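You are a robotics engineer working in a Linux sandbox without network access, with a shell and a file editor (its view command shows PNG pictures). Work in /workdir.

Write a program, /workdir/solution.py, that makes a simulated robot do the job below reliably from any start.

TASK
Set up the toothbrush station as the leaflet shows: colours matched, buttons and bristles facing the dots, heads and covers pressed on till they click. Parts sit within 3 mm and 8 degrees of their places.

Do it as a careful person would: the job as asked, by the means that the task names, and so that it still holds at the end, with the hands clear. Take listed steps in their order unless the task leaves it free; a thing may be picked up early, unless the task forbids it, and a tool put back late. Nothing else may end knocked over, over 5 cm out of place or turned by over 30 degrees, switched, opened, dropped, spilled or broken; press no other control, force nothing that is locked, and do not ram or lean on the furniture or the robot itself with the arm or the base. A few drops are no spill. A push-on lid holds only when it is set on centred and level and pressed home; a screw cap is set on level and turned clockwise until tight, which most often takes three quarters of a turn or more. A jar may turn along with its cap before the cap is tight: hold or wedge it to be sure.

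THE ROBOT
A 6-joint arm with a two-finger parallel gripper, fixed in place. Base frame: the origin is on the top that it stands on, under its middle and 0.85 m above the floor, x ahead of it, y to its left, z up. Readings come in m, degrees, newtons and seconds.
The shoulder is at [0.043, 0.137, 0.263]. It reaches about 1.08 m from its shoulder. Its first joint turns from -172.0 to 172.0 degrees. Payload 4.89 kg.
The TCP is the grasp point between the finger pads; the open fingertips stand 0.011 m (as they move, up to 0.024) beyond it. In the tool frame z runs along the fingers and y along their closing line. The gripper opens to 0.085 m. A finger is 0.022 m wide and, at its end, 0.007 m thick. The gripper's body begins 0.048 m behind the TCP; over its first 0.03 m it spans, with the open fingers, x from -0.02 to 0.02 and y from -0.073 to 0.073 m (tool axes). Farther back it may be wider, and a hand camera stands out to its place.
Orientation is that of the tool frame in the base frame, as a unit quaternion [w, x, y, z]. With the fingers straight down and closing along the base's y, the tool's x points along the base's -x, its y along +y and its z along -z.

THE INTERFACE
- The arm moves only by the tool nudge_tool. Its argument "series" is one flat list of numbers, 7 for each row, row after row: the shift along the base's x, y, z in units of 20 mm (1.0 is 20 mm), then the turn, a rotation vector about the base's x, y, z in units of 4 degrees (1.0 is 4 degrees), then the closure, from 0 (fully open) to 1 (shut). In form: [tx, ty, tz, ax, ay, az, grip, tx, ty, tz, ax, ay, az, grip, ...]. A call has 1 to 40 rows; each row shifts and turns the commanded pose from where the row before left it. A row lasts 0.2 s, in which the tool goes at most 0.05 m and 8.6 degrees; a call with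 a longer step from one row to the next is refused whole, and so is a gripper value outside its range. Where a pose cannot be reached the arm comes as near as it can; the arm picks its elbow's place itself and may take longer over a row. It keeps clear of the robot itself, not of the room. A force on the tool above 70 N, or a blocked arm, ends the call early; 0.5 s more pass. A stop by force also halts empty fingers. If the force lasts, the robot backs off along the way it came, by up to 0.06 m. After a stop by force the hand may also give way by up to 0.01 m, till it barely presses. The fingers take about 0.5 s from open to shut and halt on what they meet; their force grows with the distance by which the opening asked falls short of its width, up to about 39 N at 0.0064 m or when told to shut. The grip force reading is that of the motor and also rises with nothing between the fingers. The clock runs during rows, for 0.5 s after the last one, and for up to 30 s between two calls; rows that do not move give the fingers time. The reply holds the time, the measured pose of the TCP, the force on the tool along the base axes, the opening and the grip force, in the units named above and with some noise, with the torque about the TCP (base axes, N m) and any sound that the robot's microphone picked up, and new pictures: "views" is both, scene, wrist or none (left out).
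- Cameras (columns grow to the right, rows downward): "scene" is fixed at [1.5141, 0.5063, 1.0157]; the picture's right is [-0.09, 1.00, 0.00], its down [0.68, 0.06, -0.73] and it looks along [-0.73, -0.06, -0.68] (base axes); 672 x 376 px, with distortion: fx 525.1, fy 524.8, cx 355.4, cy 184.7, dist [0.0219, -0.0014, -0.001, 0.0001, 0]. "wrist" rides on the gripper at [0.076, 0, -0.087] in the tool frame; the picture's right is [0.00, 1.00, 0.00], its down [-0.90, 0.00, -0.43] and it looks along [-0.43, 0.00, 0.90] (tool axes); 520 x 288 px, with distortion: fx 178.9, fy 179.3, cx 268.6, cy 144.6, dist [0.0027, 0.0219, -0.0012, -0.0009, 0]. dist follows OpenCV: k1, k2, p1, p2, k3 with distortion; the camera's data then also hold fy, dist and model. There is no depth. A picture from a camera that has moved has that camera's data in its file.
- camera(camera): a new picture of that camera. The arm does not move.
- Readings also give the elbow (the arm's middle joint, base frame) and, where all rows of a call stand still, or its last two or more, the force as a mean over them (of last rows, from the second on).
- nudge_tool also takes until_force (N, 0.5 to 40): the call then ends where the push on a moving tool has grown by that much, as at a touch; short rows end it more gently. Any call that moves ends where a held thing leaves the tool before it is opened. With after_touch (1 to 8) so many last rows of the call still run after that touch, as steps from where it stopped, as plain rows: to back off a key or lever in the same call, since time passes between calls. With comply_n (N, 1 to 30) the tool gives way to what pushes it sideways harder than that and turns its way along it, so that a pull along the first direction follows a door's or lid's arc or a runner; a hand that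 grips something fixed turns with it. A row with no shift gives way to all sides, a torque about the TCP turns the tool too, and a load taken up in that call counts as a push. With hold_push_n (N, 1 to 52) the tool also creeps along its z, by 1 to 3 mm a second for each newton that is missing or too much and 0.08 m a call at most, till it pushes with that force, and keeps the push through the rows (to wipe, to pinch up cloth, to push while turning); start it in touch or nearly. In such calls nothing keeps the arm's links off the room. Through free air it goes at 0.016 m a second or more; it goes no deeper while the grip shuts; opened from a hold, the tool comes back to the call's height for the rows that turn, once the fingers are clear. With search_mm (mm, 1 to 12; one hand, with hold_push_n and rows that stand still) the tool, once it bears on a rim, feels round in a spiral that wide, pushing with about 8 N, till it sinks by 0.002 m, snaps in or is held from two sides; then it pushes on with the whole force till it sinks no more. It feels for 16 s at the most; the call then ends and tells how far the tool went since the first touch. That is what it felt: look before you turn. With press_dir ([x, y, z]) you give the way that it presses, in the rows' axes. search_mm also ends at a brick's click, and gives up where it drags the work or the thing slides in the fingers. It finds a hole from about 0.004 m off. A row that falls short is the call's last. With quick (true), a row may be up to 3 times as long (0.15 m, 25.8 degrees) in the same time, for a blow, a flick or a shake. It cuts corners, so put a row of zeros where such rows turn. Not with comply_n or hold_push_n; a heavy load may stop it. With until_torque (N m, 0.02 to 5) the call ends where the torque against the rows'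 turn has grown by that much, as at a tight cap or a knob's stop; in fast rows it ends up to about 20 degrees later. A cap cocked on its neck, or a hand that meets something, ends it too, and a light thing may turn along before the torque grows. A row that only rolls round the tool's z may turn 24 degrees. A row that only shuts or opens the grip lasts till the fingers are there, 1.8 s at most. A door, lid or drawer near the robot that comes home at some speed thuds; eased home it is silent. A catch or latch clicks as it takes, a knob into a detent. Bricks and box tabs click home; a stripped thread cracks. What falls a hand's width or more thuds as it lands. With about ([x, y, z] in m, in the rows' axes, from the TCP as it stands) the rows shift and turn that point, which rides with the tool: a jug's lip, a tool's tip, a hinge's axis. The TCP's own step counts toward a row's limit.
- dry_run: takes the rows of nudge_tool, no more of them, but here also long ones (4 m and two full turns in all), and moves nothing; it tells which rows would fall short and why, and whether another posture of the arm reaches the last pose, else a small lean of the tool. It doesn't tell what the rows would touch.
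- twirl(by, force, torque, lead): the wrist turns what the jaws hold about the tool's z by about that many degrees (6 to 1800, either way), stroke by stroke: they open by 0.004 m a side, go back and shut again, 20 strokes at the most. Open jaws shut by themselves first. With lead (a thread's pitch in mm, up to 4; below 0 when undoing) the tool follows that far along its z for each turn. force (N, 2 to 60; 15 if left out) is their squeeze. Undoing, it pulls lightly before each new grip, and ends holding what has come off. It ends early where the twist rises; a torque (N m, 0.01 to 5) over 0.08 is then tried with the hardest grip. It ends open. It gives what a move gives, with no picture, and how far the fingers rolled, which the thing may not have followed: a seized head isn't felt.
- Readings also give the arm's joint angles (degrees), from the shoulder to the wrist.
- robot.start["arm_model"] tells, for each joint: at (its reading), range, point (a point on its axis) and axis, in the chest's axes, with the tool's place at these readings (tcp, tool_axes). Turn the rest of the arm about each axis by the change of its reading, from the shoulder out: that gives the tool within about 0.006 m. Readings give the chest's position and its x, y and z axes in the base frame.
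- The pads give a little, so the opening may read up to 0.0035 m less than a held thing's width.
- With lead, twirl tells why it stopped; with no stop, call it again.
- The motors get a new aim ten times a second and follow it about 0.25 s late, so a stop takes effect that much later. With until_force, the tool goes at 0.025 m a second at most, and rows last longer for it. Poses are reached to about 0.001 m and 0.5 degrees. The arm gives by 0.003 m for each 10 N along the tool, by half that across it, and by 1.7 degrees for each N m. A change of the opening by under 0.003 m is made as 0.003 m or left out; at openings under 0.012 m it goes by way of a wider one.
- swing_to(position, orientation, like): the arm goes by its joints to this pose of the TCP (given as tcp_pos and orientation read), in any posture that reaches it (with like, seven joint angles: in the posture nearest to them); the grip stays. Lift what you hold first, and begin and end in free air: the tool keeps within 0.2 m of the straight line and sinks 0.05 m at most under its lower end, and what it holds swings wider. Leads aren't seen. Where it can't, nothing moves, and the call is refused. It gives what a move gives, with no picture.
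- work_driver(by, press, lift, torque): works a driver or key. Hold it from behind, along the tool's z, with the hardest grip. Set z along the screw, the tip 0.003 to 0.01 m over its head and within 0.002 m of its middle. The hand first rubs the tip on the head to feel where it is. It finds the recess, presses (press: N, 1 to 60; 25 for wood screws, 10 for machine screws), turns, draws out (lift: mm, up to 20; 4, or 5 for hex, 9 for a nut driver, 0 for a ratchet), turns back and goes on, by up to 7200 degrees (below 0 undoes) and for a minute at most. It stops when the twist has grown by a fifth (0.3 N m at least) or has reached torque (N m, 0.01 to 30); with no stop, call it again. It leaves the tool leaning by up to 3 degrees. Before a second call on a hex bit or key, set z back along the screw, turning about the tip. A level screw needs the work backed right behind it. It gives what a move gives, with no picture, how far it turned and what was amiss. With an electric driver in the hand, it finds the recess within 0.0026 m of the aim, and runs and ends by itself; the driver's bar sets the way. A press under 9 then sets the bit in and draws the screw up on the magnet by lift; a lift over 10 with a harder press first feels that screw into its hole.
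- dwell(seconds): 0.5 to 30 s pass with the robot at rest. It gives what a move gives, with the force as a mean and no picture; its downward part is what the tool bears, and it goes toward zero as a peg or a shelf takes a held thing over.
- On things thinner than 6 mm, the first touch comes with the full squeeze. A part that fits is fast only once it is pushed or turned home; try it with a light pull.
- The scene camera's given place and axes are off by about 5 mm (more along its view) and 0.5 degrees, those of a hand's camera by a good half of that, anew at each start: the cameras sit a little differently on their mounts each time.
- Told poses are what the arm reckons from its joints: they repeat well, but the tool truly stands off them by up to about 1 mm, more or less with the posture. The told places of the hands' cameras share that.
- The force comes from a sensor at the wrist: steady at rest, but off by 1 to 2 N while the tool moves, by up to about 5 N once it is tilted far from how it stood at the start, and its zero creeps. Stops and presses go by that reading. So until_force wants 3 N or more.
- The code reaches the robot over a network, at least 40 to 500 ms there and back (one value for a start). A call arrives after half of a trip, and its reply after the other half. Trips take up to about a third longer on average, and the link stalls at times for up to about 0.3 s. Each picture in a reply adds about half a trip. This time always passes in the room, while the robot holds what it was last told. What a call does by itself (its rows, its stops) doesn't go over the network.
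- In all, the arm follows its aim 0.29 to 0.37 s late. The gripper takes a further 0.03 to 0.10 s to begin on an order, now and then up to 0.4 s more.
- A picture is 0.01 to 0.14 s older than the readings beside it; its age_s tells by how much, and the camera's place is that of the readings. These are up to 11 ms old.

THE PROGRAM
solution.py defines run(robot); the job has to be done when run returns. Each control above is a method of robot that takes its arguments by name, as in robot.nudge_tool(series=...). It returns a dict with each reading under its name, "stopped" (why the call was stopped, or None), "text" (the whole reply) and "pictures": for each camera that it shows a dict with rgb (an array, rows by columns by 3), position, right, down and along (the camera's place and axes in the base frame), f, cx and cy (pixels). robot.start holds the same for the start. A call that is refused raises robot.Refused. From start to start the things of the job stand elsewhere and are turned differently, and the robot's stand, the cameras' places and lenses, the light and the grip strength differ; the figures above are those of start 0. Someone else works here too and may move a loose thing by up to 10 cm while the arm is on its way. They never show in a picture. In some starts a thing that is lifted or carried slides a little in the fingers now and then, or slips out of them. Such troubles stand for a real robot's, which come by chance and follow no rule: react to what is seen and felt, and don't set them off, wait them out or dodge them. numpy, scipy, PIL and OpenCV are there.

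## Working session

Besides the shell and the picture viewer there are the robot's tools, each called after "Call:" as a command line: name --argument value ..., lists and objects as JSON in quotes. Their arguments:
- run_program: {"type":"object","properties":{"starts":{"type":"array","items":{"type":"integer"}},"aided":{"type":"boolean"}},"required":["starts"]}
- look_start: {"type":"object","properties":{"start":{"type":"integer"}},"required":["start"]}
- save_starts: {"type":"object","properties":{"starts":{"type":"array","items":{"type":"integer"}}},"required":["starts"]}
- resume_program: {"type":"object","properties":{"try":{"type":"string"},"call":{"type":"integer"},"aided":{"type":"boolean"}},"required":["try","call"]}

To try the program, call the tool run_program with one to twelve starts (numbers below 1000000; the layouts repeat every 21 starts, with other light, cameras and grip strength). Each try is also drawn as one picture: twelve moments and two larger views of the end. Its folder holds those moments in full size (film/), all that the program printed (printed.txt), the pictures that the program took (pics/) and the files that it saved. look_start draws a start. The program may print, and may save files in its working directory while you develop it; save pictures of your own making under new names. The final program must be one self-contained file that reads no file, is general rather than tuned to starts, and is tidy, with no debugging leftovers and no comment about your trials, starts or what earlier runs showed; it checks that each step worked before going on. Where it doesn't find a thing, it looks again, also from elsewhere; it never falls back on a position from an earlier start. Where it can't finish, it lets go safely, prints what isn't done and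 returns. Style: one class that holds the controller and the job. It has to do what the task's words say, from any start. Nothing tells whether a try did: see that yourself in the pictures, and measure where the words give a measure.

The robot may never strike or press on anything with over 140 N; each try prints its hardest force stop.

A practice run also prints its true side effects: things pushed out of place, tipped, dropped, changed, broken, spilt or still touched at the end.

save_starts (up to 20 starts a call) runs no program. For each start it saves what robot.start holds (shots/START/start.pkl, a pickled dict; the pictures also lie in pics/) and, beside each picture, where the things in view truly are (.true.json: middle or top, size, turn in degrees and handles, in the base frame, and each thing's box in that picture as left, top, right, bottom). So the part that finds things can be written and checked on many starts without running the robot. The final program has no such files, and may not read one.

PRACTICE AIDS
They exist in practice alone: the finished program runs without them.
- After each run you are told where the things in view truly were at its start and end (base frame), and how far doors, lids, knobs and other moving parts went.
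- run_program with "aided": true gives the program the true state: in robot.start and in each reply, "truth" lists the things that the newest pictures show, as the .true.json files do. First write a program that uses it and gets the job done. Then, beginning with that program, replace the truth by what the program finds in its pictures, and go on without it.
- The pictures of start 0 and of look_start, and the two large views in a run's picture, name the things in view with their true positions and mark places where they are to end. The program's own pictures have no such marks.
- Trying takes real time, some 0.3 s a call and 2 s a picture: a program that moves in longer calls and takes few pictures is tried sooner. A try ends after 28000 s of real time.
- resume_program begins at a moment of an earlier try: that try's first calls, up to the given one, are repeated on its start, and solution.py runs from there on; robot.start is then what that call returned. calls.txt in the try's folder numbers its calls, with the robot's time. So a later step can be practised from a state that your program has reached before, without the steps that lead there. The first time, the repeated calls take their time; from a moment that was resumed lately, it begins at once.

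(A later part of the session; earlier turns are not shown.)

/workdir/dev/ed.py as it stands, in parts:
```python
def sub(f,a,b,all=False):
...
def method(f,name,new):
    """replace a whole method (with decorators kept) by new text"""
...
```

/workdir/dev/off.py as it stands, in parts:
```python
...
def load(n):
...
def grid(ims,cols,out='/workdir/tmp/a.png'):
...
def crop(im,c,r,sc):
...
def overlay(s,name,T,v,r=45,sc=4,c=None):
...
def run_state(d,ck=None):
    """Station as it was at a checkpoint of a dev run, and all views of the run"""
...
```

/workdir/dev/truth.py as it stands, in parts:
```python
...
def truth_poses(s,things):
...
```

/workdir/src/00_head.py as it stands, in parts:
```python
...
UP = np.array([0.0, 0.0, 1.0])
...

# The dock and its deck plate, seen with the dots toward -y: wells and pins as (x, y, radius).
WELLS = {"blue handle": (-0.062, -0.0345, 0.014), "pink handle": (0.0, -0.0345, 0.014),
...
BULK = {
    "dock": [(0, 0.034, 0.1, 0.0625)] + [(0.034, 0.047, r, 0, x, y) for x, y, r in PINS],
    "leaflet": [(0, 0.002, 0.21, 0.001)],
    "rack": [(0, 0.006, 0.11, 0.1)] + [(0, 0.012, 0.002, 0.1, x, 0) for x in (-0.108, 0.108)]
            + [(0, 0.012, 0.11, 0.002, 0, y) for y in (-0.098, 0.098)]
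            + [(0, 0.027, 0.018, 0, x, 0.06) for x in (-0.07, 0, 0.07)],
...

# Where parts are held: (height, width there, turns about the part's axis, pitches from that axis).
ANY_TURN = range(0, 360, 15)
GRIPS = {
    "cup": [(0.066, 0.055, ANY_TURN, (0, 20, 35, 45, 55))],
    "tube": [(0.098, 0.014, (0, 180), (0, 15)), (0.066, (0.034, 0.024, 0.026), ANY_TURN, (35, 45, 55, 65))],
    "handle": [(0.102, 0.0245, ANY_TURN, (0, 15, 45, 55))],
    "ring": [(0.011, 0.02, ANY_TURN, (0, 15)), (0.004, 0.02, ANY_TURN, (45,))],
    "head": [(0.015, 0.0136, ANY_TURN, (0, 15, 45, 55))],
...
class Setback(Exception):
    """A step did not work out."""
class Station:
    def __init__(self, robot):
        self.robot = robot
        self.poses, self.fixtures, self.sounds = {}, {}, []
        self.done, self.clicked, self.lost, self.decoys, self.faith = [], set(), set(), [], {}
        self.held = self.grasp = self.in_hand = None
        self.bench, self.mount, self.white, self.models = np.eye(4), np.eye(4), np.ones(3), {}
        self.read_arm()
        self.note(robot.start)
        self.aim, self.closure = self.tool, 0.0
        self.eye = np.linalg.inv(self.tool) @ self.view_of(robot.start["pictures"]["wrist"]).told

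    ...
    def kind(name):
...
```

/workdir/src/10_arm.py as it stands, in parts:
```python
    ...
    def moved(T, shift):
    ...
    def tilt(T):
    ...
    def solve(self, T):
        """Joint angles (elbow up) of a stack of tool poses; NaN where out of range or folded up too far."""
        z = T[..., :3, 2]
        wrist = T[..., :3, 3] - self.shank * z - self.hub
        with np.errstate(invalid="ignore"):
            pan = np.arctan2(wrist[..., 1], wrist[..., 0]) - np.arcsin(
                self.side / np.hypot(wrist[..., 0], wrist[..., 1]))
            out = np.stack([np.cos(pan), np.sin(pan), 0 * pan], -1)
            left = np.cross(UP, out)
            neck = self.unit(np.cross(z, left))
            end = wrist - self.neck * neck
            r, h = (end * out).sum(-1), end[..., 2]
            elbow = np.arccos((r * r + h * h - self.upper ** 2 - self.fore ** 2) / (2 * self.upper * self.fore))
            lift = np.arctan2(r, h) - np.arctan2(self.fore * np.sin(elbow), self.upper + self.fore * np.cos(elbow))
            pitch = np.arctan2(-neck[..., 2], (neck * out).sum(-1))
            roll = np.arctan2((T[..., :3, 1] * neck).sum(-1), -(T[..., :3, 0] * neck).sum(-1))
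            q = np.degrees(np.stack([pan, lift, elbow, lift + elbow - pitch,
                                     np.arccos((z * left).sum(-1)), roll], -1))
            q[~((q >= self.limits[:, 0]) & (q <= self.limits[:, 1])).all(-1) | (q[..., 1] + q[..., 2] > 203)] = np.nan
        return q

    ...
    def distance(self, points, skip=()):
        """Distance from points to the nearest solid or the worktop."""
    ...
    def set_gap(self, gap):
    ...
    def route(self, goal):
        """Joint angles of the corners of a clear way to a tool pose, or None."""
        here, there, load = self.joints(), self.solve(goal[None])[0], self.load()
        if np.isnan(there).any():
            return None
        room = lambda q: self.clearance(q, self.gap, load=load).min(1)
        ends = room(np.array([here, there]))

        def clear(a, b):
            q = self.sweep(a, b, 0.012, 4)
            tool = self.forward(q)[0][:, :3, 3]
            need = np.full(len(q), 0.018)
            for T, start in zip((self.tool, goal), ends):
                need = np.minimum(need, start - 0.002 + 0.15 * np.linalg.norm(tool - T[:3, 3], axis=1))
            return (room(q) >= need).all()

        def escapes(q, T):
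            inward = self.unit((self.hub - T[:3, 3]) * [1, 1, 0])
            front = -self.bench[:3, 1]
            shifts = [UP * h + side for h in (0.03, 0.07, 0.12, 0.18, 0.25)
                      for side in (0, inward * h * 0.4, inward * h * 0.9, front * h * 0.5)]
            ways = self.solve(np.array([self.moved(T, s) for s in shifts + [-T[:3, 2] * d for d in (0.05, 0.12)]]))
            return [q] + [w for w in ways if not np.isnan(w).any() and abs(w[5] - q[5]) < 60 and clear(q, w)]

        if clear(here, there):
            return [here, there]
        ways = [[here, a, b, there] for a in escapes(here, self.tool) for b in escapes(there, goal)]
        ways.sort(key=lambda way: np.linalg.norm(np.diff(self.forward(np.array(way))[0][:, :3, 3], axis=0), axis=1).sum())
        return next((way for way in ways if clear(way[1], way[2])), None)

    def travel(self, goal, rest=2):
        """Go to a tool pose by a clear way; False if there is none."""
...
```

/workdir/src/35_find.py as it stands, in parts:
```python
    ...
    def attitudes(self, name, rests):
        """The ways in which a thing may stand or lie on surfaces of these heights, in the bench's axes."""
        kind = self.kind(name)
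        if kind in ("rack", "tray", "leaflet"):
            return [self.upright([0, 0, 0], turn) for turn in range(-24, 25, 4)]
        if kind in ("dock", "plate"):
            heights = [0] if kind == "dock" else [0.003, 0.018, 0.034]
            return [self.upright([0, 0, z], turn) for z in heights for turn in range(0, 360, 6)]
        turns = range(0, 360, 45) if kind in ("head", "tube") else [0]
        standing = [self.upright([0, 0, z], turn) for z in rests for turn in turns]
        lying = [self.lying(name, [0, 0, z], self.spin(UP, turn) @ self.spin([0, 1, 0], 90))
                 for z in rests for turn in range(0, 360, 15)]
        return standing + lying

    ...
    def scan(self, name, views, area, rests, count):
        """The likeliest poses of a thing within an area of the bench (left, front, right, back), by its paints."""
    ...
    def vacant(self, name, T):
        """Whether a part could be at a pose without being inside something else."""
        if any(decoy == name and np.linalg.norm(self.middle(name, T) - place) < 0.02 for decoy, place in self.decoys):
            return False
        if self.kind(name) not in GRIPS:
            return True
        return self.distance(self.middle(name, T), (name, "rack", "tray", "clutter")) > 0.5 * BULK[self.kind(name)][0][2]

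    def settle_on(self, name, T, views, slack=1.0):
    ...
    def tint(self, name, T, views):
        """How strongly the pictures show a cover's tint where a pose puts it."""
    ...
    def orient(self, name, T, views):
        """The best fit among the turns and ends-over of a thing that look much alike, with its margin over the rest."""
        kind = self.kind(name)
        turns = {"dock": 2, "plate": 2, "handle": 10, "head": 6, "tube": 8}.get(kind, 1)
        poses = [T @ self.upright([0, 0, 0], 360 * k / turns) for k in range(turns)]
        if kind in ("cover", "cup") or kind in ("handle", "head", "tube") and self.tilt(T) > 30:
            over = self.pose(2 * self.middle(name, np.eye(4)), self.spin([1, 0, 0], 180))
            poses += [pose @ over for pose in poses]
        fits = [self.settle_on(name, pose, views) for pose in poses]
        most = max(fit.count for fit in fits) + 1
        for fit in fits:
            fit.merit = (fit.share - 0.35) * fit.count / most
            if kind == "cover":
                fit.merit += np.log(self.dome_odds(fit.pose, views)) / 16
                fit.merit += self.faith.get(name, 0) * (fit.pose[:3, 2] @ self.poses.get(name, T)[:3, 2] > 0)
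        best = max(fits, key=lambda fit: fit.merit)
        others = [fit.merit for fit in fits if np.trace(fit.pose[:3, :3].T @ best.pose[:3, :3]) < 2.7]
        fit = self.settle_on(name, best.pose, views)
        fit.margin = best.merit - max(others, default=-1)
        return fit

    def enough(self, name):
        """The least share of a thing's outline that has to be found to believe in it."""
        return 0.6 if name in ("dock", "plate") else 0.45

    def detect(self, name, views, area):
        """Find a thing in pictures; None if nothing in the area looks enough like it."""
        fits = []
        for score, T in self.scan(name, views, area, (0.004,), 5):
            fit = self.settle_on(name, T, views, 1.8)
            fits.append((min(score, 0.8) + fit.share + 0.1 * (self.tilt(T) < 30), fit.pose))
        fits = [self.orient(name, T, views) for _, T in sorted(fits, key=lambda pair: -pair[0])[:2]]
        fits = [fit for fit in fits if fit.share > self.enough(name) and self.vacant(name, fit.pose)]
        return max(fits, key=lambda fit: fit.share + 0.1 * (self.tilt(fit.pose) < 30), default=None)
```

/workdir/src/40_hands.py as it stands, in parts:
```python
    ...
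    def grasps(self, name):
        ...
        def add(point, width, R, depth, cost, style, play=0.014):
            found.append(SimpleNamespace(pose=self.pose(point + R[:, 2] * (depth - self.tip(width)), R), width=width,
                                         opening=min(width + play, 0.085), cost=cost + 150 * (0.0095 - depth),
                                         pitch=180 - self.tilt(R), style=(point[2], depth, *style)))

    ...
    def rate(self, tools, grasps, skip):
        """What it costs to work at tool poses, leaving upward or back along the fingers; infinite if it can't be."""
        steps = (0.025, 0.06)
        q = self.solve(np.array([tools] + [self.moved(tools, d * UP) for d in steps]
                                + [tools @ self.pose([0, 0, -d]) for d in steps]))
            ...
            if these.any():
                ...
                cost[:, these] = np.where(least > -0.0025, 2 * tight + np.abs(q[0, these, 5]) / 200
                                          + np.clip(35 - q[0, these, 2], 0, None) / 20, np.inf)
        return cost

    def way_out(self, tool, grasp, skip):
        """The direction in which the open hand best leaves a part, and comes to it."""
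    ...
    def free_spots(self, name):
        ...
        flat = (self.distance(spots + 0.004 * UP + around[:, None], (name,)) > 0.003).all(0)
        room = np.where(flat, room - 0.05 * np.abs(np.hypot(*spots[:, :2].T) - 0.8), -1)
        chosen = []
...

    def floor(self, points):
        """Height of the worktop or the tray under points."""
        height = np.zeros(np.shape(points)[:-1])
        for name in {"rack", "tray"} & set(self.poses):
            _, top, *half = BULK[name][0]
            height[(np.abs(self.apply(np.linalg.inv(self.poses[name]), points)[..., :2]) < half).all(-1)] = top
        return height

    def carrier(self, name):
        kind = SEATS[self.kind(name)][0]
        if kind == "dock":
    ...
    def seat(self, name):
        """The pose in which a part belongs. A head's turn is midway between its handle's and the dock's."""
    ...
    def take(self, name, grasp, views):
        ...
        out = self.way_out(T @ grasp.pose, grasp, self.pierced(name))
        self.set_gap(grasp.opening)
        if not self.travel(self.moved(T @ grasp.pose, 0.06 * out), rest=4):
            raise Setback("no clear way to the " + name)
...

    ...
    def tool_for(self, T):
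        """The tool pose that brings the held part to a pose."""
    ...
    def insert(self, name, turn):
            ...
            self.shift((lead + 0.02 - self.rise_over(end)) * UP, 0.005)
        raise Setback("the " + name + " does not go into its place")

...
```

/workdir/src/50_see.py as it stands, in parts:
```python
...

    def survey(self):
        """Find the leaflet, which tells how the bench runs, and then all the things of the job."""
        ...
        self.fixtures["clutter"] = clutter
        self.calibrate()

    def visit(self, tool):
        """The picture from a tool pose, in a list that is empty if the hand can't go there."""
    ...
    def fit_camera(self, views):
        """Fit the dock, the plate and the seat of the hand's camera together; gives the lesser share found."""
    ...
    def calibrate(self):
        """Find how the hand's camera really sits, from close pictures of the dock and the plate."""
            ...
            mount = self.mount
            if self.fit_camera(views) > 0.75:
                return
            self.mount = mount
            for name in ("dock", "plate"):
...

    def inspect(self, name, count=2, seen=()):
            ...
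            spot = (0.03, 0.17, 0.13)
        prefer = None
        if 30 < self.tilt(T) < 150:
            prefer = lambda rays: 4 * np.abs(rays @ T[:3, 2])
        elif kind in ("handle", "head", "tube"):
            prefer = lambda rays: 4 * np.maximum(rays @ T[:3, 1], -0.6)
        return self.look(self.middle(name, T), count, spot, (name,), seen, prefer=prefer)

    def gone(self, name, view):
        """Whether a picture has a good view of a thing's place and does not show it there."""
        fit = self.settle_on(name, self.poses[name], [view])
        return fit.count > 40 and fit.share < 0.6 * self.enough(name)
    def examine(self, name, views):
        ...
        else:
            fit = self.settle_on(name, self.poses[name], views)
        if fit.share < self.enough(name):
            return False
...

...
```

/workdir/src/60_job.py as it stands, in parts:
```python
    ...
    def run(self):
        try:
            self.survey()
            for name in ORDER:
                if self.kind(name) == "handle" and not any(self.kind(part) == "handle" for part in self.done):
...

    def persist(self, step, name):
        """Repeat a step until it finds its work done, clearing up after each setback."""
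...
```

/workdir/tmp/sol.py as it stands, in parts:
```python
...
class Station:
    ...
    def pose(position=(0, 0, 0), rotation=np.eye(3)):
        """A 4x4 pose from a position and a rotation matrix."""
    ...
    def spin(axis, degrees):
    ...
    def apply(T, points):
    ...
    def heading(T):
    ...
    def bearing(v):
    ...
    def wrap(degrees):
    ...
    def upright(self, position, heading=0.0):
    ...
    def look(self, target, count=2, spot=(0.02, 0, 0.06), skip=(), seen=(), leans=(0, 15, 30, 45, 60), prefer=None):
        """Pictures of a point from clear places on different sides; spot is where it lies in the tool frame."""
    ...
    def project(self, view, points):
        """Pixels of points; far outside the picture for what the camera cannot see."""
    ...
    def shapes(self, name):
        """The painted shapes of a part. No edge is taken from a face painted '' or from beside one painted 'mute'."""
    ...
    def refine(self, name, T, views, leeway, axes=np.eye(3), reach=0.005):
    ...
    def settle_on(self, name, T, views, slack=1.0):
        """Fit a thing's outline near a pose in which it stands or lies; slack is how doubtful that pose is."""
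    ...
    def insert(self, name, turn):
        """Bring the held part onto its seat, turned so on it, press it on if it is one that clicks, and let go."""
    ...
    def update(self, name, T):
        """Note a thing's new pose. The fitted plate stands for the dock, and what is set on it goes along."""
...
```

```bash
cd /workdir && for n in 0 2 3 6 8 10 13; do echo "== $n"; grep "head\|VERDICT" runs/017_start$n/dev.log | grep "locate\|examine\|VERDICT\|take\|load" | sed -e 's/share//; s/\[[0-9]* [0-9]*s\]//' | awk '{ if ($1=="VERDICT") {print} else if ($1=="take") {printf "%s %s | ", $(NF-1), $NF} else if ($1=="load") {for(i=1;i<=NF;i++) if ($i ~ /^y-?[0-9]/) printf "%s ",$i; printf "| "; k++; if (k%2==0) print ""} else {for(i=1;i<=NF;i++) if ($i ~ /^y-?[0-9]/) printf "%s:%s %s | ",$1,$2,$i} }' | cut -c1-260; done; cat tmp/t30.py; cat dev/tune.py
```

```text
== 0
locate:blue y-4 | (15, True) | examine:blue y-4 | y-5 y-5 | y-4 y-5 | 
locate:pink y-6 | (0, False) | examine:pink y-4 | locate:pink y1 | (0, False) | examine:pink y-1 | y-1 y-1 | y-0 y-1 | 
locate:green y1 | (0, False) | examine:green y-1 | y2 y1 | y2 y2 | 
 VERDICT ppla 1.0/0 | ccup 0.3 | ttub 0.6/0 | bhan 0.8/1 | phan 0.7/0 | ghan 0.9/0 | brin 0.7 | prin 0.7 | grin 0.9 | bhea 0.8/4 | phea 0.7/0 | ghea 1.1/-4 | fcov 0.8 | scov 0.7 | tcov 0.9
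== 2
locate:blue y-6 | (15, True) | examine:blue y-6 | y-4 y-4 | y-4 y-4 | 
locate:pink y-6 | (0, False) | examine:pink y-4 | y-2 y-3 | y-2 y-2 | 
locate:green y-1 | (0, False) | examine:green y4 | y3 y3 | y3 y2 | 
 VERDICT ppla 1.0/0 | ccup 1.0 | ttub 0.9/2 | bhan 0.6/2 | phan 0.4/-1 | ghan 1.8/0 | brin 0.6 | prin 1.3 | grin 1.8 | bhea 0.6/4 | phea 0.4/0 | ghea 1.8/-4 | fcov 0.6 | scov 0.4 | tcov 1.8
== 3
locate:blue y-6 | (15, True) | examine:blue y-4 | y-4 y-5 | y-4 y-5 | 
locate:pink y-5 | (0, False) | examine:pink y-3 | y-2 y-3 | y-3 y-4 | 
locate:green y-5 | (0, False) | examine:green y-4 | y-3 y-4 | y-4 y-4 | 
 VERDICT ppla 0.0/0 | ccup 0.7 | ttub 1.0/6 | bhan 0.3/1 | phan 0.9/1 | ghan 0.7/1 | brin 0.3 | prin 0.9 | grin 0.7 | bhea 1.1/4 | phea 0.8/2 | ghea 0.7/3 | fcov 0.3 | scov 0.9 | tcov 0.7
== 6
locate:blue y-5 | (15, True) | examine:blue y-3 | y-3 y-3 | y-2 y-3 | 
locate:pink y-5 | (0, False) | examine:pink y-2 | y-4 y-4 | y-4 y-5 | 
locate:green y2 | (0, False) | examine:green y0 | y0 y-0 | y1 y0 | 
 VERDICT ppla 1.4/0 | ccup 1.4 | ttub 1.6/1 | bhan 0.9/1 | phan 0.8/-1 | ghan 1.9/1 | brin 0.9 | prin 1.3 | grin 1.9 | bhea 0.9/3 | phea 0.8/4 | ghea 1.0/-1 | fcov 0.9 | scov 0.8 | tcov 1.9
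== 8
locate:blue y1 | (15, True) | examine:blue y-6 | y-6 y-7 | y-6 y-7 | 
locate:pink y-9 | (0, False) | examine:pink y-7 | y-6 y-6 | y-6 y-6 | 
locate:green y-6 | (0, False) | examine:green y-3 | y-2 y-2 | y-2 y-2 | 
 VERDICT ppla 1.0/0 | ccup 0.6 | ttub 0.9/0 | bhan 0.7/-1 | phan 0.6/0 | ghan 0.6/0 | brin 0.7 | prin 0.6 | grin 1.5 | bhea 0.6/4 | phea 0.6/5 | ghea 0.6/0 | fcov 0.7 | scov 0.6 | tcov 0.6
== 10
locate:blue y-4 | (15, True) | examine:blue y-2 | y-2 y-4 | y-1 y-3 | 
locate:pink y-2 | (0, False) | examine:pink y1 | y1 y1 | y1 y1 | 
locate:green y1 | (0, False) | examine:green y-0 | y-1 y-1 | y-2 y-2 | 
 VERDICT ppla 1.0/0 | ccup 0.7 | ttub 0.7/0 | bhan 1.6/1 | phan 1.3/0 | ghan 1.6/0 | brin 1.6 | prin 1.3 | grin 1.6 | bhea 1.6/5 | phea 1.3/-2 | ghea 1.6/5 | fcov 1.6 | scov 1.3 | tcov 1.6
== 13
locate:blue y-1 | (15, True) | examine:blue y-0 | y1 y-0 | y0 y-1 | 
locate:pink y-2 | (0, False) | examine:pink y-0 | y-0 y-0 | y-0 y-0 | 
locate:green y-3 | (0, False) | examine:green y-2 | y-2 y-2 | y-2 y-2 | 
 VERDICT ppla 1.4/0 | ccup 1.8 | ttub 0.6/1 | bhan 1.0/2 | phan 1.7/1 | ghan 1.6/1 | brin 1.0 | prin 1.7 | grin 1.6 | bhea 1.0/1 | phea 1.7/0 | ghea 1.6/3 | fcov 1.0 | scov 0.8 | tcov 0.7
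import sys; sys.path.insert(0,'/workdir/dev')
from off import *
kind=sys.argv[1]; C=[]
for n in (1,10):
    s,L=locates(f'runs/014_start{n}',[kind]); P0=s.poses
    for k,V,G,l in L:
        P={q:P0[q] for q in('rack','tray')}|{q:T for q,T in truth_poses(s,V[-1].truth).items() if 'cover' not in q}
        if kind=='handle' and P.get(k.split()[0]+' ring',np.eye(4))[2,3]>.1: continue
        C.append((s,P,k,V,G,l))
base=open('tmp/sol.py').read()
for a,b in eval(sys.argv[2]):
    assert a in base; ns={}; exec(base.replace(a,b),ns); E=[];R=[]
    for s,P,k,V,G,l in C:
        s.__class__=ns['Station']; s.models={}; s.poses=P
        h=s.settle_on(k,s.settle_on(k,G@s.upright([.0005,.0005,0],3),V).pose,V); y=lambda f:s.wrap(s.heading(f.pose)-s.heading(G)); E.append((y(h),h.share))
        for v in V:
            d=s.apply(np.linalg.inv(G),v.told[:3,3])-s.middle(k,np.eye(4)); q=s.refine(k,h.pose,[v],(.0003,.0003,.0003,.3,.3,12),reach=.004)
            R.append((s.wrap(s.bearing(d)+90),y(q),np.degrees(np.arcsin(d[2]/np.linalg.norm(d)))))
    E=np.array(E);R=np.array(R); p=np.polyfit(R[:,0],R[:,1],1)
    print(b,'pair mean %.1f sd %.1f max %.1f share %.3f'%(E[:,0].mean(),E[:,0].std(),abs(E[:,0]).max(),E[:,1].mean()),'slope',p.round(3),'res %.1f'%(R[:,1]-np.polyval(p,R[:,0])).std())
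    if kind=='head': print(E.round(1).T,R.round(1).T)
from off import *
M=pickle.load(open('/workdir/tmp/mounts.pkl','rb'))
def sets():
    out=[]
    for n in SETS:
        s,D=load(n); s.mount=M[n]; s.balance(D['high'][0]); s.poses=dict(D['P']); out.append((n,s,D))
    return out
def tune(cases,shapes,p0,leeway,iters=5,prior=None,reach=0.003):
    """cases: [(s,name,T,views)], shapes(s,name,p)"""
    p=np.array(p0,float); cases=[list(c) for c in cases]
    def setm(s,name,p):
        e,b=zip(*shapes(s,name,p)); s.models[name]=[np.concatenate(x) for x in zip(*e)],b
    for it in range(iters):
        A=[];b=[];w=[];sh=[];RES=[]
        for c in cases:
            s,name,T,views=c; setm(s,name,p); f=s.refine(name,T,views,leeway,reach=reach); T,share=f.pose,f.share; T[2,3]=c[2][2,3] if leeway[2]<1e-4 else T[2,3]; c[2]=T; sh.append(share)
            base=s.models[name][0][0].copy(); d=[]
            for k in range(len(p)):
                q=p.copy(); q[k]+=1e-6; setm(s,name,q); x=s.models[name][0][0]
                if x.shape!=base.shape:
                    q[k]-=2e-6; setm(s,name,q); d.append((base-s.models[name][0][0])/1e-6)
                else: d.append((x-base)/1e-6)
            setm(s,name,p); d=np.array(d); W=s.apply(T,base); rows=[];off=[];ww=[]
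            from scipy.spatial import cKDTree
            tree=cKDTree(W)
            for v in views:
                P,px,n,pt=s.outline(name,T,v)
                if len(P)<4: continue
                idx=tree.query(P)[1]
                pull=np.stack([((s.project(v,P+e)-px)*n).sum(1) for e in 1e-5*np.eye(3)],1)/1e-5
                o,t=s.find_edges(v,px,n,pt,2.5)
                J=np.einsum('knj,nj->nk',d[:,idx]@T[:3,:3].T,pull)
                Jp=np.hstack([pull,np.cross(P-s.middle(name,T),pull)])*np.array(leeway)*np.repeat([1,np.pi/180],3)
                rows.append(np.hstack([J,Jp])); off.append(o); RES.append((np.median(np.linalg.norm(pull,axis=1)),np.median(o),np.median(abs(o)),len(o))); ww.append(t/(1+(o/0.9)**2))
            if not rows: continue
            R=np.vstack(rows);o=np.concatenate(off);ww=np.concatenate(ww)
            Hh=R.T@(R*ww[:,None]); g=R.T@(o*ww); k=len(p); Hh[k:,k:]+=np.eye(6)
            S=Hh[:k,k:]@np.linalg.inv(Hh[k:,k:]); A.append(Hh[:k,:k]-S@Hh[k:,:k]); b.append(g[:k]-S@g[k:])
        pr=np.diag(1/np.broadcast_to(prior if prior is not None else 0.0004,len(p))**2)
        p=p+np.linalg.solve(sum(A)+pr,sum(b))
        RES=np.array(RES); RES=RES[RES[:,3]>25]; h=RES[:,0]>np.median(RES[:,0])
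        if it in (0,iters-1): print(it,np.round(p*1000,2),round(np.mean(sh),3),"near",RES[h,:3].mean(0),"far",RES[~h,:3].mean(0))
    return p,cases
```

```bash
cd /workdir && cat > tmp/t45.py <<'E'
import sys; sys.path.insert(0,'/workdir/dev')
from off import *
import re
C=[]
for n in (0,2,3,6,8,10,13):
    d=f'runs/017_start{n}'; s,V=run_state(d); P0=s.poses
    for l in open(d+'/dev.log'):
        m=re.match(r'\[(\d+) \d+s\] examine (\w+ head) (\d) share',l)
        if m:
            vs=[v for v in V if v.n<=int(m.group(1))][-int(m.group(3)):]; name=m.group(2); P={}
            for v in vs: P.update(truth_poses(s,v.truth))
            P={q:P0[q] for q in('rack','tray')}|{q:T for q,T in P.items() if 'cover' not in q}
            C.append((n,s.mount,s.white,P,name,vs))
pickle.dump(C,open('tmp/heads.pkl','wb')); print(len(C))
ims=[]
for n,mount,white,P,name,vs in C[::3][:6]:
    s.mount,s.white,s.poses=mount,white,P; f=s.refine(name,P[name],vs,(.002,.002,.0001,.5,.5,.01),reach=.003)
    for v in vs[:3]:
        c=s.project(v,s.apply(f.pose,[0,0,.056])); ims+= [crop(v.rgb,c,22,6),overlay(s,name,f.pose,v,22,6,c)]
grid(ims,6)
E
python tmp/t45.py
```

```text
22
```

View /workdir/tmp/a.png

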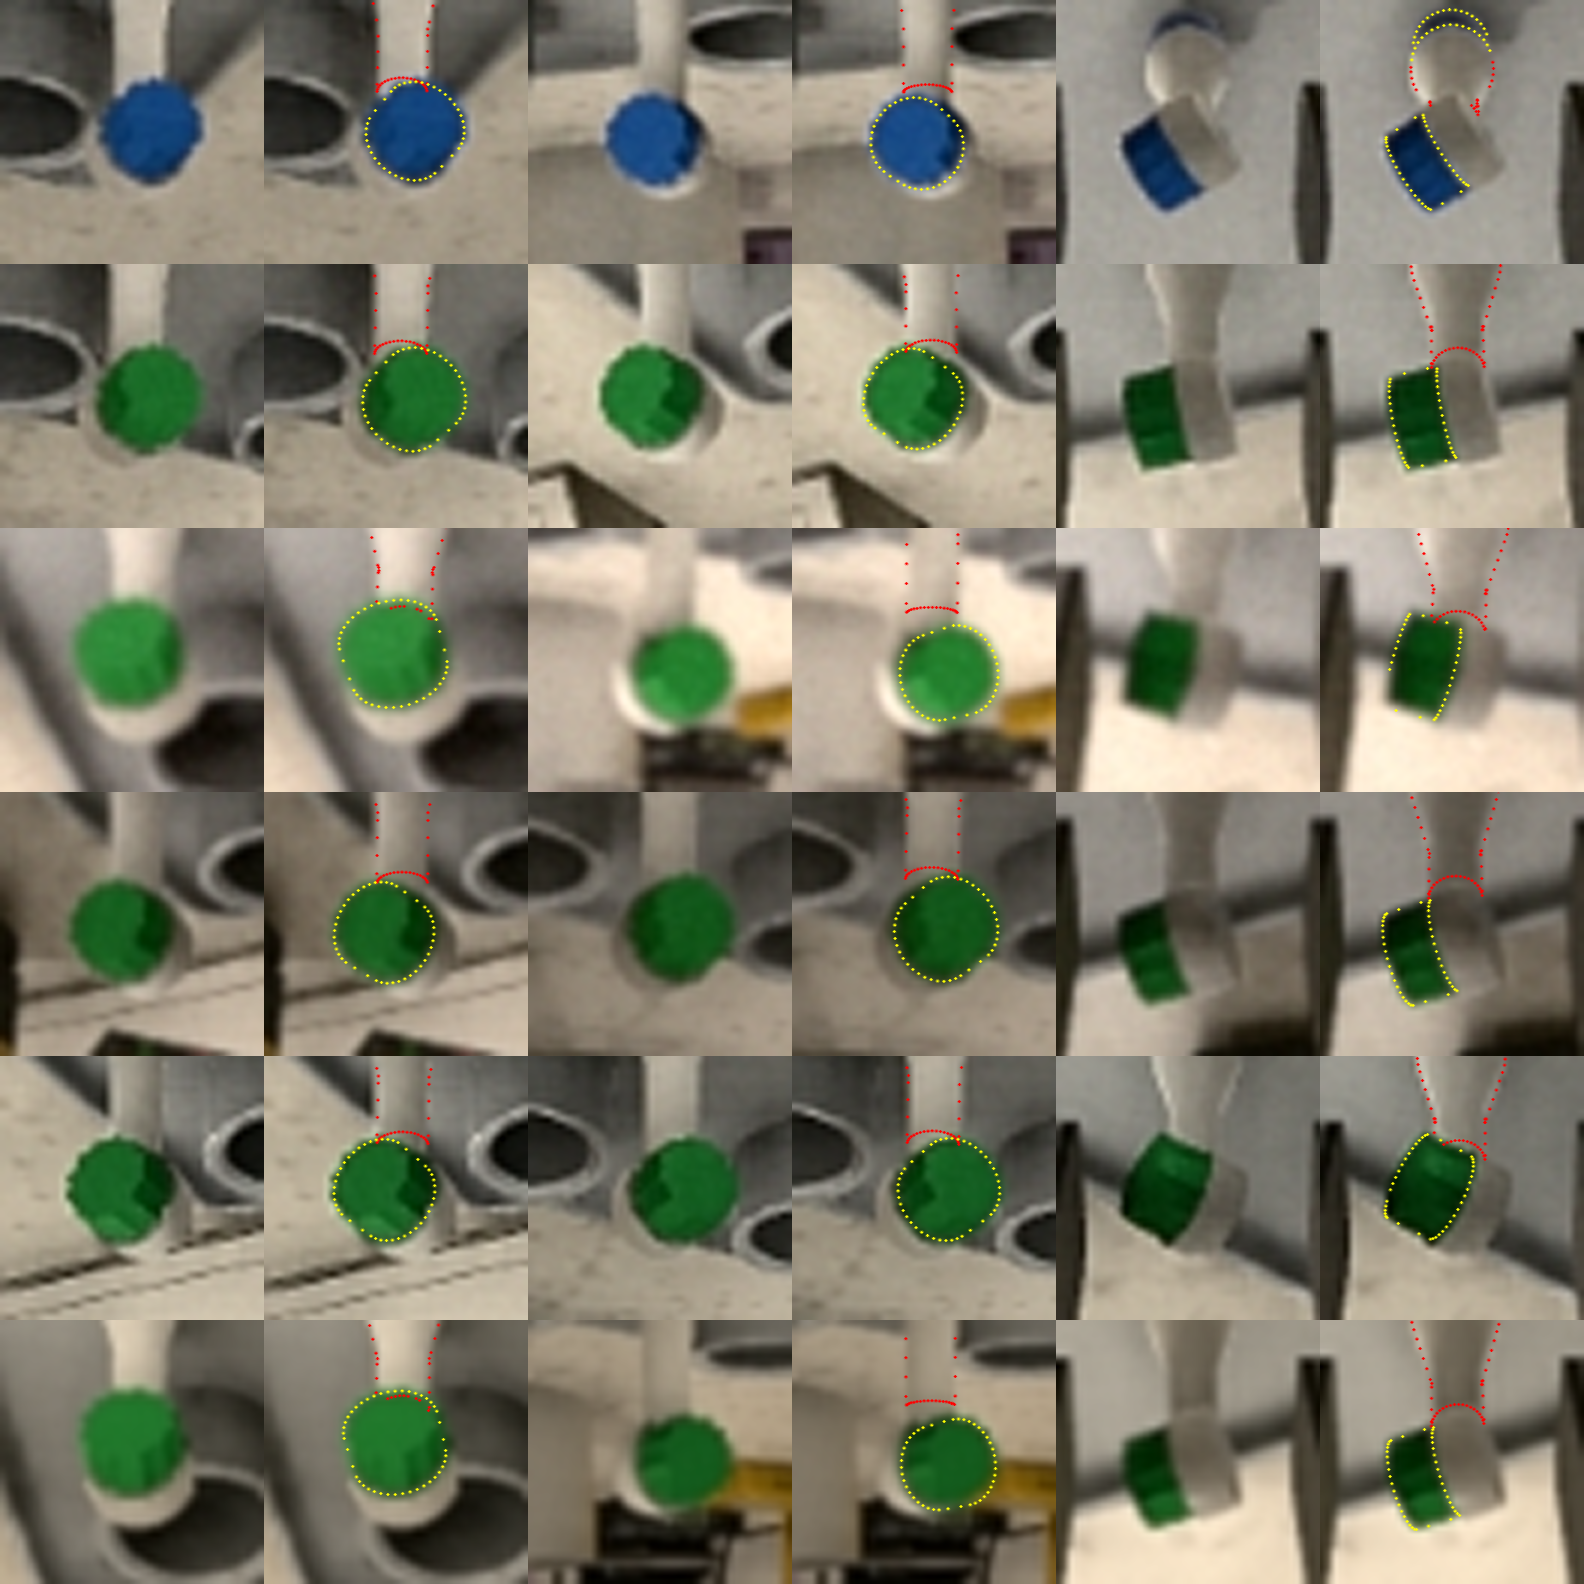

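```bash
cd /workdir && cat > tmp/t46.py <<'E'
import sys; sys.path.insert(0,'/workdir/dev')
from off import *
C=pickle.load(open('tmp/heads.pkl','rb')); s,_=run_state('runs/017_start7')
def setm(name,parts):
    e,b=zip(*parts); s.models[name]=[np.concatenate(x) for x in zip(*e)],b
facing = lambda y, z, lean=0.0: s.pose([0, y, z], s.spin([1, 0, 0], 90 - lean))
R=[]
for n,mount,white,P,name,vs in C:
    s.mount,s.white,s.poses,s.models=mount,white,P,{}; G=P[name]; col=name.split()[0]
    f=s.settle_on(name,G@s.upright([0,0,0],3),vs); y=lambda f:s.wrap(s.heading(f.pose)-s.heading(G))
    sh=s.shapes(name); setm(name,sh[1:]); out=[]
    for v in vs:
        d=s.apply(np.linalg.inv(G),v.told[:3,3])-[0,0,.058]
        q=s.refine(name,f.pose,[v],(.002,.002,.001,.01,.01,15),reach=.002)
        out.append((s.wrap(s.bearing(d)+90),np.degrees(np.arcsin(d[2]/np.linalg.norm(d))),np.linalg.norm(d)*1000,y(q)))
    R.append((y(f),out[-1][-1])); print(n,name,'%.1f'%y(f),np.round(out).astype(int).tolist(), '%.1f'%out[-1][-1])
R=np.array(R); print(R.mean(0),R.std(0))
E
python tmp/t46.py
```

```text
0 blue head -2.8 [[25, 31, 143, -6], [-19, 15, 151, -10], [-121, 71, 143, 1]] 0.5
0 pink head -26.2 [[23, 29, 137, -8], [-35, 24, 141, -26], [-105, 51, 137, 2]] 1.5
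0 pink head -0.8 [[49, 31, 144, 4], [-9, 30, 147, 0], [-103, 58, 142, -1]] -0.6
0 green head -1.3 [[25, 27, 138, -2], [-33, 26, 142, 4], [-102, 55, 133, 2]] 1.7
2 blue head 2.1 [[14, 45, 137, -1], [-31, 15, 148, 12], [-98, 71, 144, 5]] 5.1
2 pink head -0.5 [[-1, 45, 127, -1], [-31, 11, 145, -4], [-113, 55, 132, 2]] 1.9
2 green head 2.8 [[-12, 43, 125, 3], [34, 9, 144, 3], [-73, 53, 128, 3]] 2.8
3 blue head -0.8 [[-3, 47, 138, 0], [-17, 14, 151, -12], [-112, 70, 144, 4]] 4.5
3 pink head -1.4 [[-32, 25, 138, -3], [27, 25, 134, 0], [-110, 53, 130, 2]] 1.9
3 green head -1.3 [[-33, 24, 138, 4], [26, 25, 133, -4], [-112, 52, 129, 6]] 6.1
6 blue head 0.3 [[16, 44, 139, -2], [-28, 15, 149, -3], [-110, 72, 143, 1]] 0.9
6 pink head -1.4 [[-30, 27, 137, -3], [31, 27, 136, 2], [-80, 55, 132, -1]] -1.3
6 green head 3.0 [[-30, 27, 137, 3], [31, 27, 136, 3], [-58, 54, 132, 3]] 3.0
8 blue head -6.2 [[-10, 47, 137, 1], [20, 15, 148, 14], [-58, 70, 143, -9]] -8.6
8 pink head -2.8 [[-12, 43, 126, -2], [34, 26, 132, -2], [-113, 53, 130, 1]] 1.0
8 green head 1.7 [[-12, 42, 125, 1], [34, 9, 143, -2], [-109, 52, 129, 7]] 6.8
10 blue head 1.5 [[8, 44, 137, 2], [-23, 15, 147, -13], [-125, 71, 143, 6]] 5.6
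10 pink head 1.0 [[-9, 38, 125, -2], [52, 24, 133, 3], [118, 52, 125, -2]] -1.6
10 green head 1.1 [[-11, 62, 117, 5], [-24, 12, 182, 1], [138, 54, 126, 1]] 1.1
13 blue head 0.1 [[33, 31, 142, -5], [-27, 15, 150, -10], [-120, 71, 143, 1]] 1.4
13 pink head 1.1 [[1, 44, 129, 3], [-29, 11, 146, 1], [-122, 55, 132, 4]] 3.8
13 green head 0.5 [[33, 28, 138, -1], [-27, 28, 138, 2], [-122, 55, 135, 3]] 3.4
[-1.3833  1.8589] [5.7992 3.1923]
```

```bash
cd /workdir && grep -h -A3 "take .* cover" runs/017_start*/dev.log | grep "take\|gap" | paste - - | awk '{$1="";$2="";print}' | cut -c1-120 | sort | uniq -c | sort -k1,1nr | head -50; sed -n '/stand_up/,/install blue handle/p' runs/017_start6/dev.log | cut -c1-150
```

```text
      1   gap 0.0211 47.0 [249 672s] take third cover [0. 0.] (45, False)
      1   gap 0.0232 44.5 [196 548s] take third cover [ 0. -0.] (90, False)
      1   gap 0.0244 46.2 [198 542s] take second cover [0. 0.] (55, True)
      1   gap 0.0247 39.8 [195 414s] take second cover [ 0. -0.] (65, True)
      1   gap 0.0249 44.9 [227 497s] take third cover [ 0. -0.] (90, False)
      1   gap 0.0252 46.4 [226 613s] take third cover [ 0. -0.] (90, False)
      1   gap 0.0252 46.5 [570 1580s] take second cover [0. 0.] (0, False)
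      1   gap 0.0252 46.6 [188 441s] take third cover [ 0. -0.] (55, True)
      1   gap 0.0252 46.9 [538 1332s] take third cover [0. 0.] (0, False)
      1   gap 0.0252 47.0 [177 490s] take second cover [ 0. -0.] (115, False)
      1   gap 0.0252 47.0 [484 1191s] take first cover [0. 0.] (15, False)
      1   gap 0.0255 46.5 [511 1261s] take second cover [0. 0.] (0, False)
      1   gap 0.0255 46.8 [149 414s] take first cover [ 0. -0.] (45, True)
      1   gap 0.0256 40.0 [131 370s] take third cover [ 0. -0.] (90, False)
      1   gap 0.0256 43.8
      1   gap 0.0256 47.3 [542 1494s] take first cover [0. 0.] (0, False)
      1   take first cover [ 0. -0.] (115, False) [132 321s] gap 0.0248 40.0
      1   take first cover [ 0. -0.] (45, False) [151 354s] gap 0.0251 37.7
      1   take first cover [ 0. -0.] (45, False) [155 376s] gap 0.0252 39.4
      1   take first cover [ 0. -0.] (55, True) [144 378s] gap 0.0252 47.9
      1   take first cover [ 0. -0.] (90, False) [128 301s] gap 0.0232 37.7
      1   take first cover [0. 0.] (0, False) [475 1339s] gap 0.0257 47.9
      1   take first cover [0. 0.] (0, False) [533 1281s] gap 0.0255 37.7
      1   take first cover [0. 0.] (0, False) [541 1340s] gap 0.0252 39.7
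      1   take first cover [0. 0.] (15, False) [416 1144s] gap 0.0253 38.6
      1   take first cover [0. 0.] (15, False) [430 1021s] gap 0.0252 43.7
      1   take second cover [ 0. -0.] (55, True) [179 414s] gap 0.0239 38.3
      1   take second cover [ 0. -0.] (65, True) [130 311s] gap 0.0244 43.8
      1   take second cover [ 0. -0.] (65, True) [228 542s] gap 0.0247 37.8
      1   take second cover [ 0. -0.] (90, False) [187 457s] gap 0.0228 39.6
      1   take second cover [ 0. -0.] (90, True) [205 481s] gap 0.0236 37.7
      1   take second cover [0. 0.] (0, False) [444 1233s] gap 0.0253 39.1
      1   take second cover [0. 0.] (0, False) [474 1142s] take third cover [0. 0.] (0, False)
      1   take second cover [0. 0.] (0, False) [503 1413s] gap 0.0252 47.6
      1   take second cover [0. 0.] (0, False) [561 1355s] gap 0.0251 37.8
      1   take second cover [0. 0.] (0, False) [586 1461s] take third cover [0. 0.] (0, False)
      1   take second cover [0. 0.] (55, False) [210 510s] gap 0.0252 39.7
      1   take third cover [ 0. -0.] (55, True) [175 460s] gap 0.0252 47.8
      1   take third cover [ 0. -0.] (65, True) [237 577s] gap 0.0252 39.8
      1   take third cover [ 0. -0.] (90, False) [148 340s] take second cover [0. 0.] (36, False)
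      1   take third cover [ 0. -0.] (90, False) [150 420s] gap 0.0224 44.8
      1   take third cover [ 0. -0.] (90, False) [173 488s] take third cover [ 0. -0.] (90, False)
      1   take third cover [ 0. -0.] (90, False) [215 602s] gap 0.0239 44.7
      1   take third cover [0. 0.] (0, False) [119 308s] take third cover [ 0. -0.] (55, True)
      1   take third cover [0. 0.] (0, False) [472 1315s] gap 0.0253 38.6
      1   take third cover [0. 0.] (0, False) [588 1420s] gap 0.0255 38.1
      1   take third cover [0. 0.] (15, True) [531 1482s] gap 0.0257 47.6
      1   take third cover [0. 0.] (65, True) [282 628s] gap 0.0255 45.0
[113 263s] == ck stand_up first cover
[118 280s] locate first cover 2 share 0.96 n130 margin 0.21 err[-0.1 -0.1 -0.7] t92/90
[118 280s] take first cover [ 0. -0.] (90, False)
[121 289s] examine first cover 3 share 0.97 n200 err[-0.   0.1 -0.8] t92/90
[128 301s] load first cover kept err[0.6 0.2 0. ] t92/90 | fit err[ 1.1 -0.1  0.1] t91/90 share 0.97 n60
[128 301s]   gap 0.0232 37.7
[130 306s] load first cover kept err[-0.3  0.3 -0.3] t92/91 | fit err[ 0.1 -0.3 -0.5] t92/91 share 1.00 n56
[141 331s] locate first cover 2 share 0.92 n132 margin 0.28 err[ 0.7  0.7 -0.2] t92/90
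[141 331s] take first cover [ 0. -0.] (45, False)
[144 342s] examine first cover 3 share 0.94 n202 err[ 0.6  0.5 -0.5] t91/90
[151 354s] load first cover kept err[ 0.4 -0.4  0.1] t91/90 | fit err[ 0.3  0.2 -0. ] t92/90 share 0.96 n69
[151 354s]   gap 0.0251 37.7
[153 360s] load first cover kept err[ 0.2 -0.5  0.1] t0/1 | fit err[ 0.3 -0.  -0.3] t1/1 share 0.65 n68
[164 384s] locate first cover 2 share 0.75 n142 margin 0.19 err[ 0.2  1.2 -0.5] t1/0
[164 384s] == ck stand_up second cover
[169 396s] locate second cover 2 share 0.99 n140 margin 0.29 err[ 0.6 -0.5  0.1] t89/90
[169 396s] take second cover [ 0. -0.] (55, True)
[172 401s] examine second cover 3 share 0.91 n211 err[ 0.5 -0.7  0.1] t89/90
[179 414s] load second cover kept err[-0.6 -1.2  0.1] t89/90 | fit err[ 0.2 -1.2  0.6] t89/90 share 0.67 n61
[179 414s]   gap 0.0239 38.3
[180 422s] SETBACK the arm was stopped on its way: stopped in row 17: the held thing left the tool; the commanded pose is now the measured one []
[191 447s] detect second cover (np.float64(0.79), 196, 'err[ 0.5 -0.1 -0.7] t84/77')
[195 460s] locate second cover 2 share 0.89 n112 margin 0.19 err[ 1.1 -0.5  0.3] t81/77
[195 460s] take second cover [ 0. -0.] (90, True)
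[198 469s] examine second cover 3 share 0.88 n168 err[ 0.9 -0.2 -0. ] t80/77
[205 481s] load second cover kept err[ 0.6 -0.  -0.3] t80/78 | fit err[ 0.6 -0.3 -0.5] t79/78 share 0.72 n57
[205 481s]   gap 0.0236 37.7
[207 490s] load second cover kept err[ 0.3  0.7 -0.6] t81/80 | fit err[ 0.6  0.4 -0.9] t80/80 share 0.86 n58
[218 518s] locate second cover 2 share 0.92 n131 margin 0.54 err[0.5 0.1 1. ] t88/90
[218 518s] take second cover [ 0. -0.] (65, True)
[221 530s] examine second cover 3 share 0.94 n204 err[0.6 0.1 1. ] t89/90
[228 542s] load second cover kept err[0.2 0.1 0.4] t89/90 | fit err[0.6 0.2 0.4] t88/90 share 0.69 n70
[228 542s]   gap 0.0247 37.8
[230 554s] load second cover kept err[ 0.4 -0.7 -0.1] t0/1 | fit err[ 0.4 -0.5 -0. ] t0/1 share 0.69 n70
[240 571s] locate second cover 2 share 0.73 n112 margin 0.22 err[ 0.1  0.5 -0.5] t0/0
[240 571s] == ck stand_up third cover
[245 578s] locate third cover 2 share 0.35 n110 margin 0.01 err[-11.5  14.7  -0.5] t180/0
[253 594s] detect third cover (np.float64(0.94), 83, 'err[ 0.6  0.6 -0.5] t0/0')
[257 604s] locate third cover 2 share 0.67 n142 margin 0.10 err[ 0.5 -0.3 -0.5] t0/0
[257 604s] == ck install blue handle
```

```bash
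cd /workdir && cp -r src tmp/src_ctx4 && python - <<'E'
import sys; sys.path.insert(0,'dev')
from ed import *
# ---- head
sub('src/00_head.py','''        self.done, self.clicked, self.lost, self.decoys, self.faith = [], set(), set(), [], {}
        self.held = self.grasp = self.in_hand = None''','''        self.done, self.clicked, self.lost, self.decoys, self.faith, self.tried = [], set(), set(), [], {}, []
        self.held = self.grasp = self.in_hand = None
        self.calibrated = False''')
# ---- routes
sub('src/10_arm.py','''        return next((way for way in ways if clear(way[1], way[2])), None)
''','''        return next((way for way in ways[:150] if clear(way[1], way[2])), None) or self.detour(here, there, clear)

    def detour(self, here, there, clear):
        """A winding way between two sets of joint angles, found by growing a tree of clear steps from each."""
        chance, trees = np.random.default_rng(len(self.tried)), ([[here]], [[there]])
        low, high = np.clip([np.minimum(here, there) - 45, np.maximum(here, there) + 45], *self.limits.T)
        nearest = lambda tree, q: min(tree, key=lambda way: np.linalg.norm((way[-1] - q) * [4, 4, 3, 2, 2, 1]))
        for k in range(1200):
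            tree, other, target = trees[k % 2], trees[1 - k % 2], chance.uniform(low, high)
            way = nearest(tree, target)
            step = way[-1] + (target - way[-1]) * chance.choice([0.05, 0.15, 0.4])
            if step[1] + step[2] < FOLD and clear(way[-1], step):
                tree.append(way + [step])
                rest = nearest(other, step)
                if clear(step, rest[-1]):
                    left, way = (tree[-1] + rest[::-1])[::-1 if k % 2 else 1], [here]
                    while len(left) > 1:
                        left = left[next((i for i in range(len(left) - 1, 1, -1) if clear(left[0], left[i])), 1):]
                        way.append(left[0])
                    return way
        return None
''')
sub('src/10_arm.py','(q[..., 1] + q[..., 2] > 203)','(q[..., 1] + q[..., 2] > FOLD)')
sub('src/00_head.py','''# The dock and its deck plate''','''# The most that the shoulder's and the elbow's angles may add up to before the forearm nears the platform.
FOLD = 203

# The dock and its deck plate''')
# ---- grasps
sub('src/40_hands.py','cost + 150 * (0.0095 - depth)','cost + 550 * (0.0095 - depth)')
sub('src/40_hands.py','''                                          + np.clip(35 - q[0, these, 2], 0, None) / 20, np.inf)
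        return cost''','''                                          + np.clip(35 - q[0, these, 2], 0, None) / 20, np.inf)
        for tool in self.tried:
            cost += 3 * np.clip(1 - np.linalg.norm((tools - tool)[:, :3] * [1, 1, 1, 25], axis=(1, 2)), 0, 1)
        return cost''')
sub('src/40_hands.py','''        self.set_gap(grasp.opening)
        if not self.travel(self.moved(T @ grasp.pose''','''        self.tried.append(T @ grasp.pose)
        self.set_gap(grasp.opening)
        if not self.travel(self.moved(T @ grasp.pose''')
sub('src/40_hands.py','''        raise Setback("the " + name + " does not go into its place")''','''        self.tried.append(self.tool_for(self.seat(name) @ turn))
        self.faith[name] = -0.1
        raise Setback("the " + name + " does not go into its place")''')
sub('src/40_hands.py','''        room = np.where(flat, room''','''        room = np.where(flat & (spots[:, 2] < 0.01), room''')
method('src/40_hands.py','floor','''
    def floor(self, points):
        """Height of the worktop, a tray or the station's deck under points."""
        height = np.zeros(np.shape(points)[:-1])
        for name in ("rack", "tray", "dock", "plate"):
            if name in self.poses and (name != "plate" or name in self.done):
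                T, (_, top, *half) = self.poses[name], BULK[name][0]
                height[(np.abs(self.apply(np.linalg.inv(T), points)[..., :2]) < half).all(-1)] = T[2, 3] + top
        return height
''')
# ---- finding
sub('src/35_find.py','''            heights = [0] if kind == "dock" else [0.003, 0.018, 0.034]
''','''            heights = [0] if kind == "dock" else PLATE_RESTS
''')
sub('src/00_head.py','''# Where parts are held''','''# Heights at which the plate may lie: on the worktop, on a tray, on that tray's battens, on the dock.
PLATE_RESTS = (0, 0.006, 0.018, 0.034)

# Where parts are held''')
sub('src/35_find.py','''        """Whether a part could be at a pose without being inside something else."""''','''        """Whether a part could be at a pose without floating or being inside something else."""''')
sub('src/35_find.py','''        return self.distance(self.middle(name, T), (name, "rack", "tray", "clutter")) > 0.5 * BULK[self.kind(name)][0][2]
''','''        room = self.distance(self.middle(name, T), (name, "rack", "tray", "clutter"))
        return room > 0.5 * min(BULK[self.kind(name)][0][1:3]) - 0.001 and self.above_floor(name, T) < 0.025

    def above_floor(self, name, T):
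        """How far a standing or lying part is above what is under its middle."""
        middle = self.middle(name, T)
        half = BULK[self.kind(name)][0][2] if 30 < self.tilt(T) < 150 else self.middle(name, np.eye(4))[2]
        return middle[2] - half - self.floor(middle)
''')
method('src/35_find.py','settle_on','''
    def settle_on(self, name, T, views, slack=1.0, askew=False):
        """Fit a thing's outline near a pose in which it stands, lies or leans; slack is how doubtful that pose is."""
        if askew:
            fit = self.refine(name, T, views, (0.006, 0.006, 0.006, 7, 7, 10), reach=0.008 * slack)
        elif self.kind(name) not in GRIPS:
            fit = self.refine(name, T, views, (0.01, 0.01, 0.0001, 0.05, 0.05, 5), self.bench[:3, :3], 0.005 * slack)
        else:
            rise = self.above_floor(name, T)
            grounded = abs(rise) < 0.007 and "tray" in self.poses
            leeway = (0.005, 0.005, 0.0001 if grounded else 0.002, 0.5, 0.5, 12)
            fit = self.refine(name, self.moved(T, -rise * UP * grounded), views,
                              (0.005, 0.005, 0.0015, 12, 2, 10) if 30 < self.tilt(T) < 150 else leeway,
                              self.spin(UP, self.bearing(T[:3, 2])), 0.004 * slack)
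        if self.kind(name) == "cover":
            fit.share *= min(1, self.tint(name, fit.pose, views) / 0.35)
        return fit

    def measure(self, name, T, views):
        """Fit a thing as it stands or lies, or as leaning if the pictures clearly say so."""
        fit = self.settle_on(name, T, views)
        if self.calibrated and name != "dock" and fit.share < 0.85:
            leaning = self.settle_on(name, fit.pose, views, askew=True)
            if leaning.share > max(fit.share + 0.1, self.enough(name) + 0.05):
                return leaning
        return fit
''')
sub('src/35_find.py','''        fits = [self.settle_on(name, pose, views) for pose in poses]
''','''        if kind == "plate" and name not in self.done:
            poses += [self.upright([*pose[:2, 3], z], self.heading(pose)) for pose in poses for z in PLATE_RESTS]
        fits = [self.settle_on(name, pose, views) for pose in poses]
''')
sub('src/35_find.py','''        fit = self.settle_on(name, best.pose, views)
''','''        fit = self.measure(name, best.pose, views)
''')
sub('src/35_find.py','''return 0.6 if name in ("dock", "plate") else 0.45''','''return 0.6 if name in ("dock", "plate") and self.calibrated else 0.45''')
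sub('src/35_find.py','self.scan(name, views, area, (0.004,), 5)','self.scan(name, views, area, (0.004, 0.04) if self.done else (0.004,), 5)')
sub('src/50_see.py','''            fit = self.settle_on(name, self.poses[name], views)
        if fit.share''','''            fit = (self.settle_on if name in self.done else self.measure)(name, self.poses[name], views)
        if fit.share''')
sub('src/50_see.py','''            if self.fit_camera(views) > 0.75:
                return''','''            if self.fit_camera(views) > 0.75:
                self.calibrated = True
                return''')
sub('src/50_see.py','''        prefer = None
        if 30 < self.tilt(T) < 150:
            prefer = lambda rays: 4 * np.abs(rays @ T[:3, 2])
        elif kind in ("handle", "head", "tube"):
            prefer = lambda rays: 4 * np.maximum(rays @ T[:3, 1], -0.6)
        return self.look(self.middle(name, T), count, spot, (name,), seen, prefer=prefer)''','''        prefer = None
        if 30 < self.tilt(T) < 150:
            prefer = lambda rays: 4 * np.abs(rays @ T[:3, 2])
        elif kind in ("handle", "head", "tube"):
            prefer = lambda rays: 4 * np.maximum(rays @ T[:3, 1], -0.6)
        views = self.look(self.middle(name, T), count, spot, (name,), seen, prefer=prefer)
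        if kind in ("head", "tube") and self.tilt(T) < 30:
            top = self.apply(T, [0, 0, BULK[kind][-1][1]])
            views += self.look(top, 1, self.eye[:3, 3] + [-0.008, 0, 0.065], (name,), leans=(0, 15), prefer=lambda rays: -20 * rays[:, 2])
        return views''')
# ---- job
sub('src/60_job.py','''            self.survey()
''','''            self.persist(self.survey, "bench")
''')
sub('src/50_see.py','''    def survey(self):''','''    def survey(self, name, rounds):''')
sub('src/50_see.py','''        self.calibrate()
''','''        self.calibrate()
        return True
''')
E
grep -n "could not be put" src/60_job.py
```

```text
36:        raise Setback("the " + name + " could not be put in its place")
```

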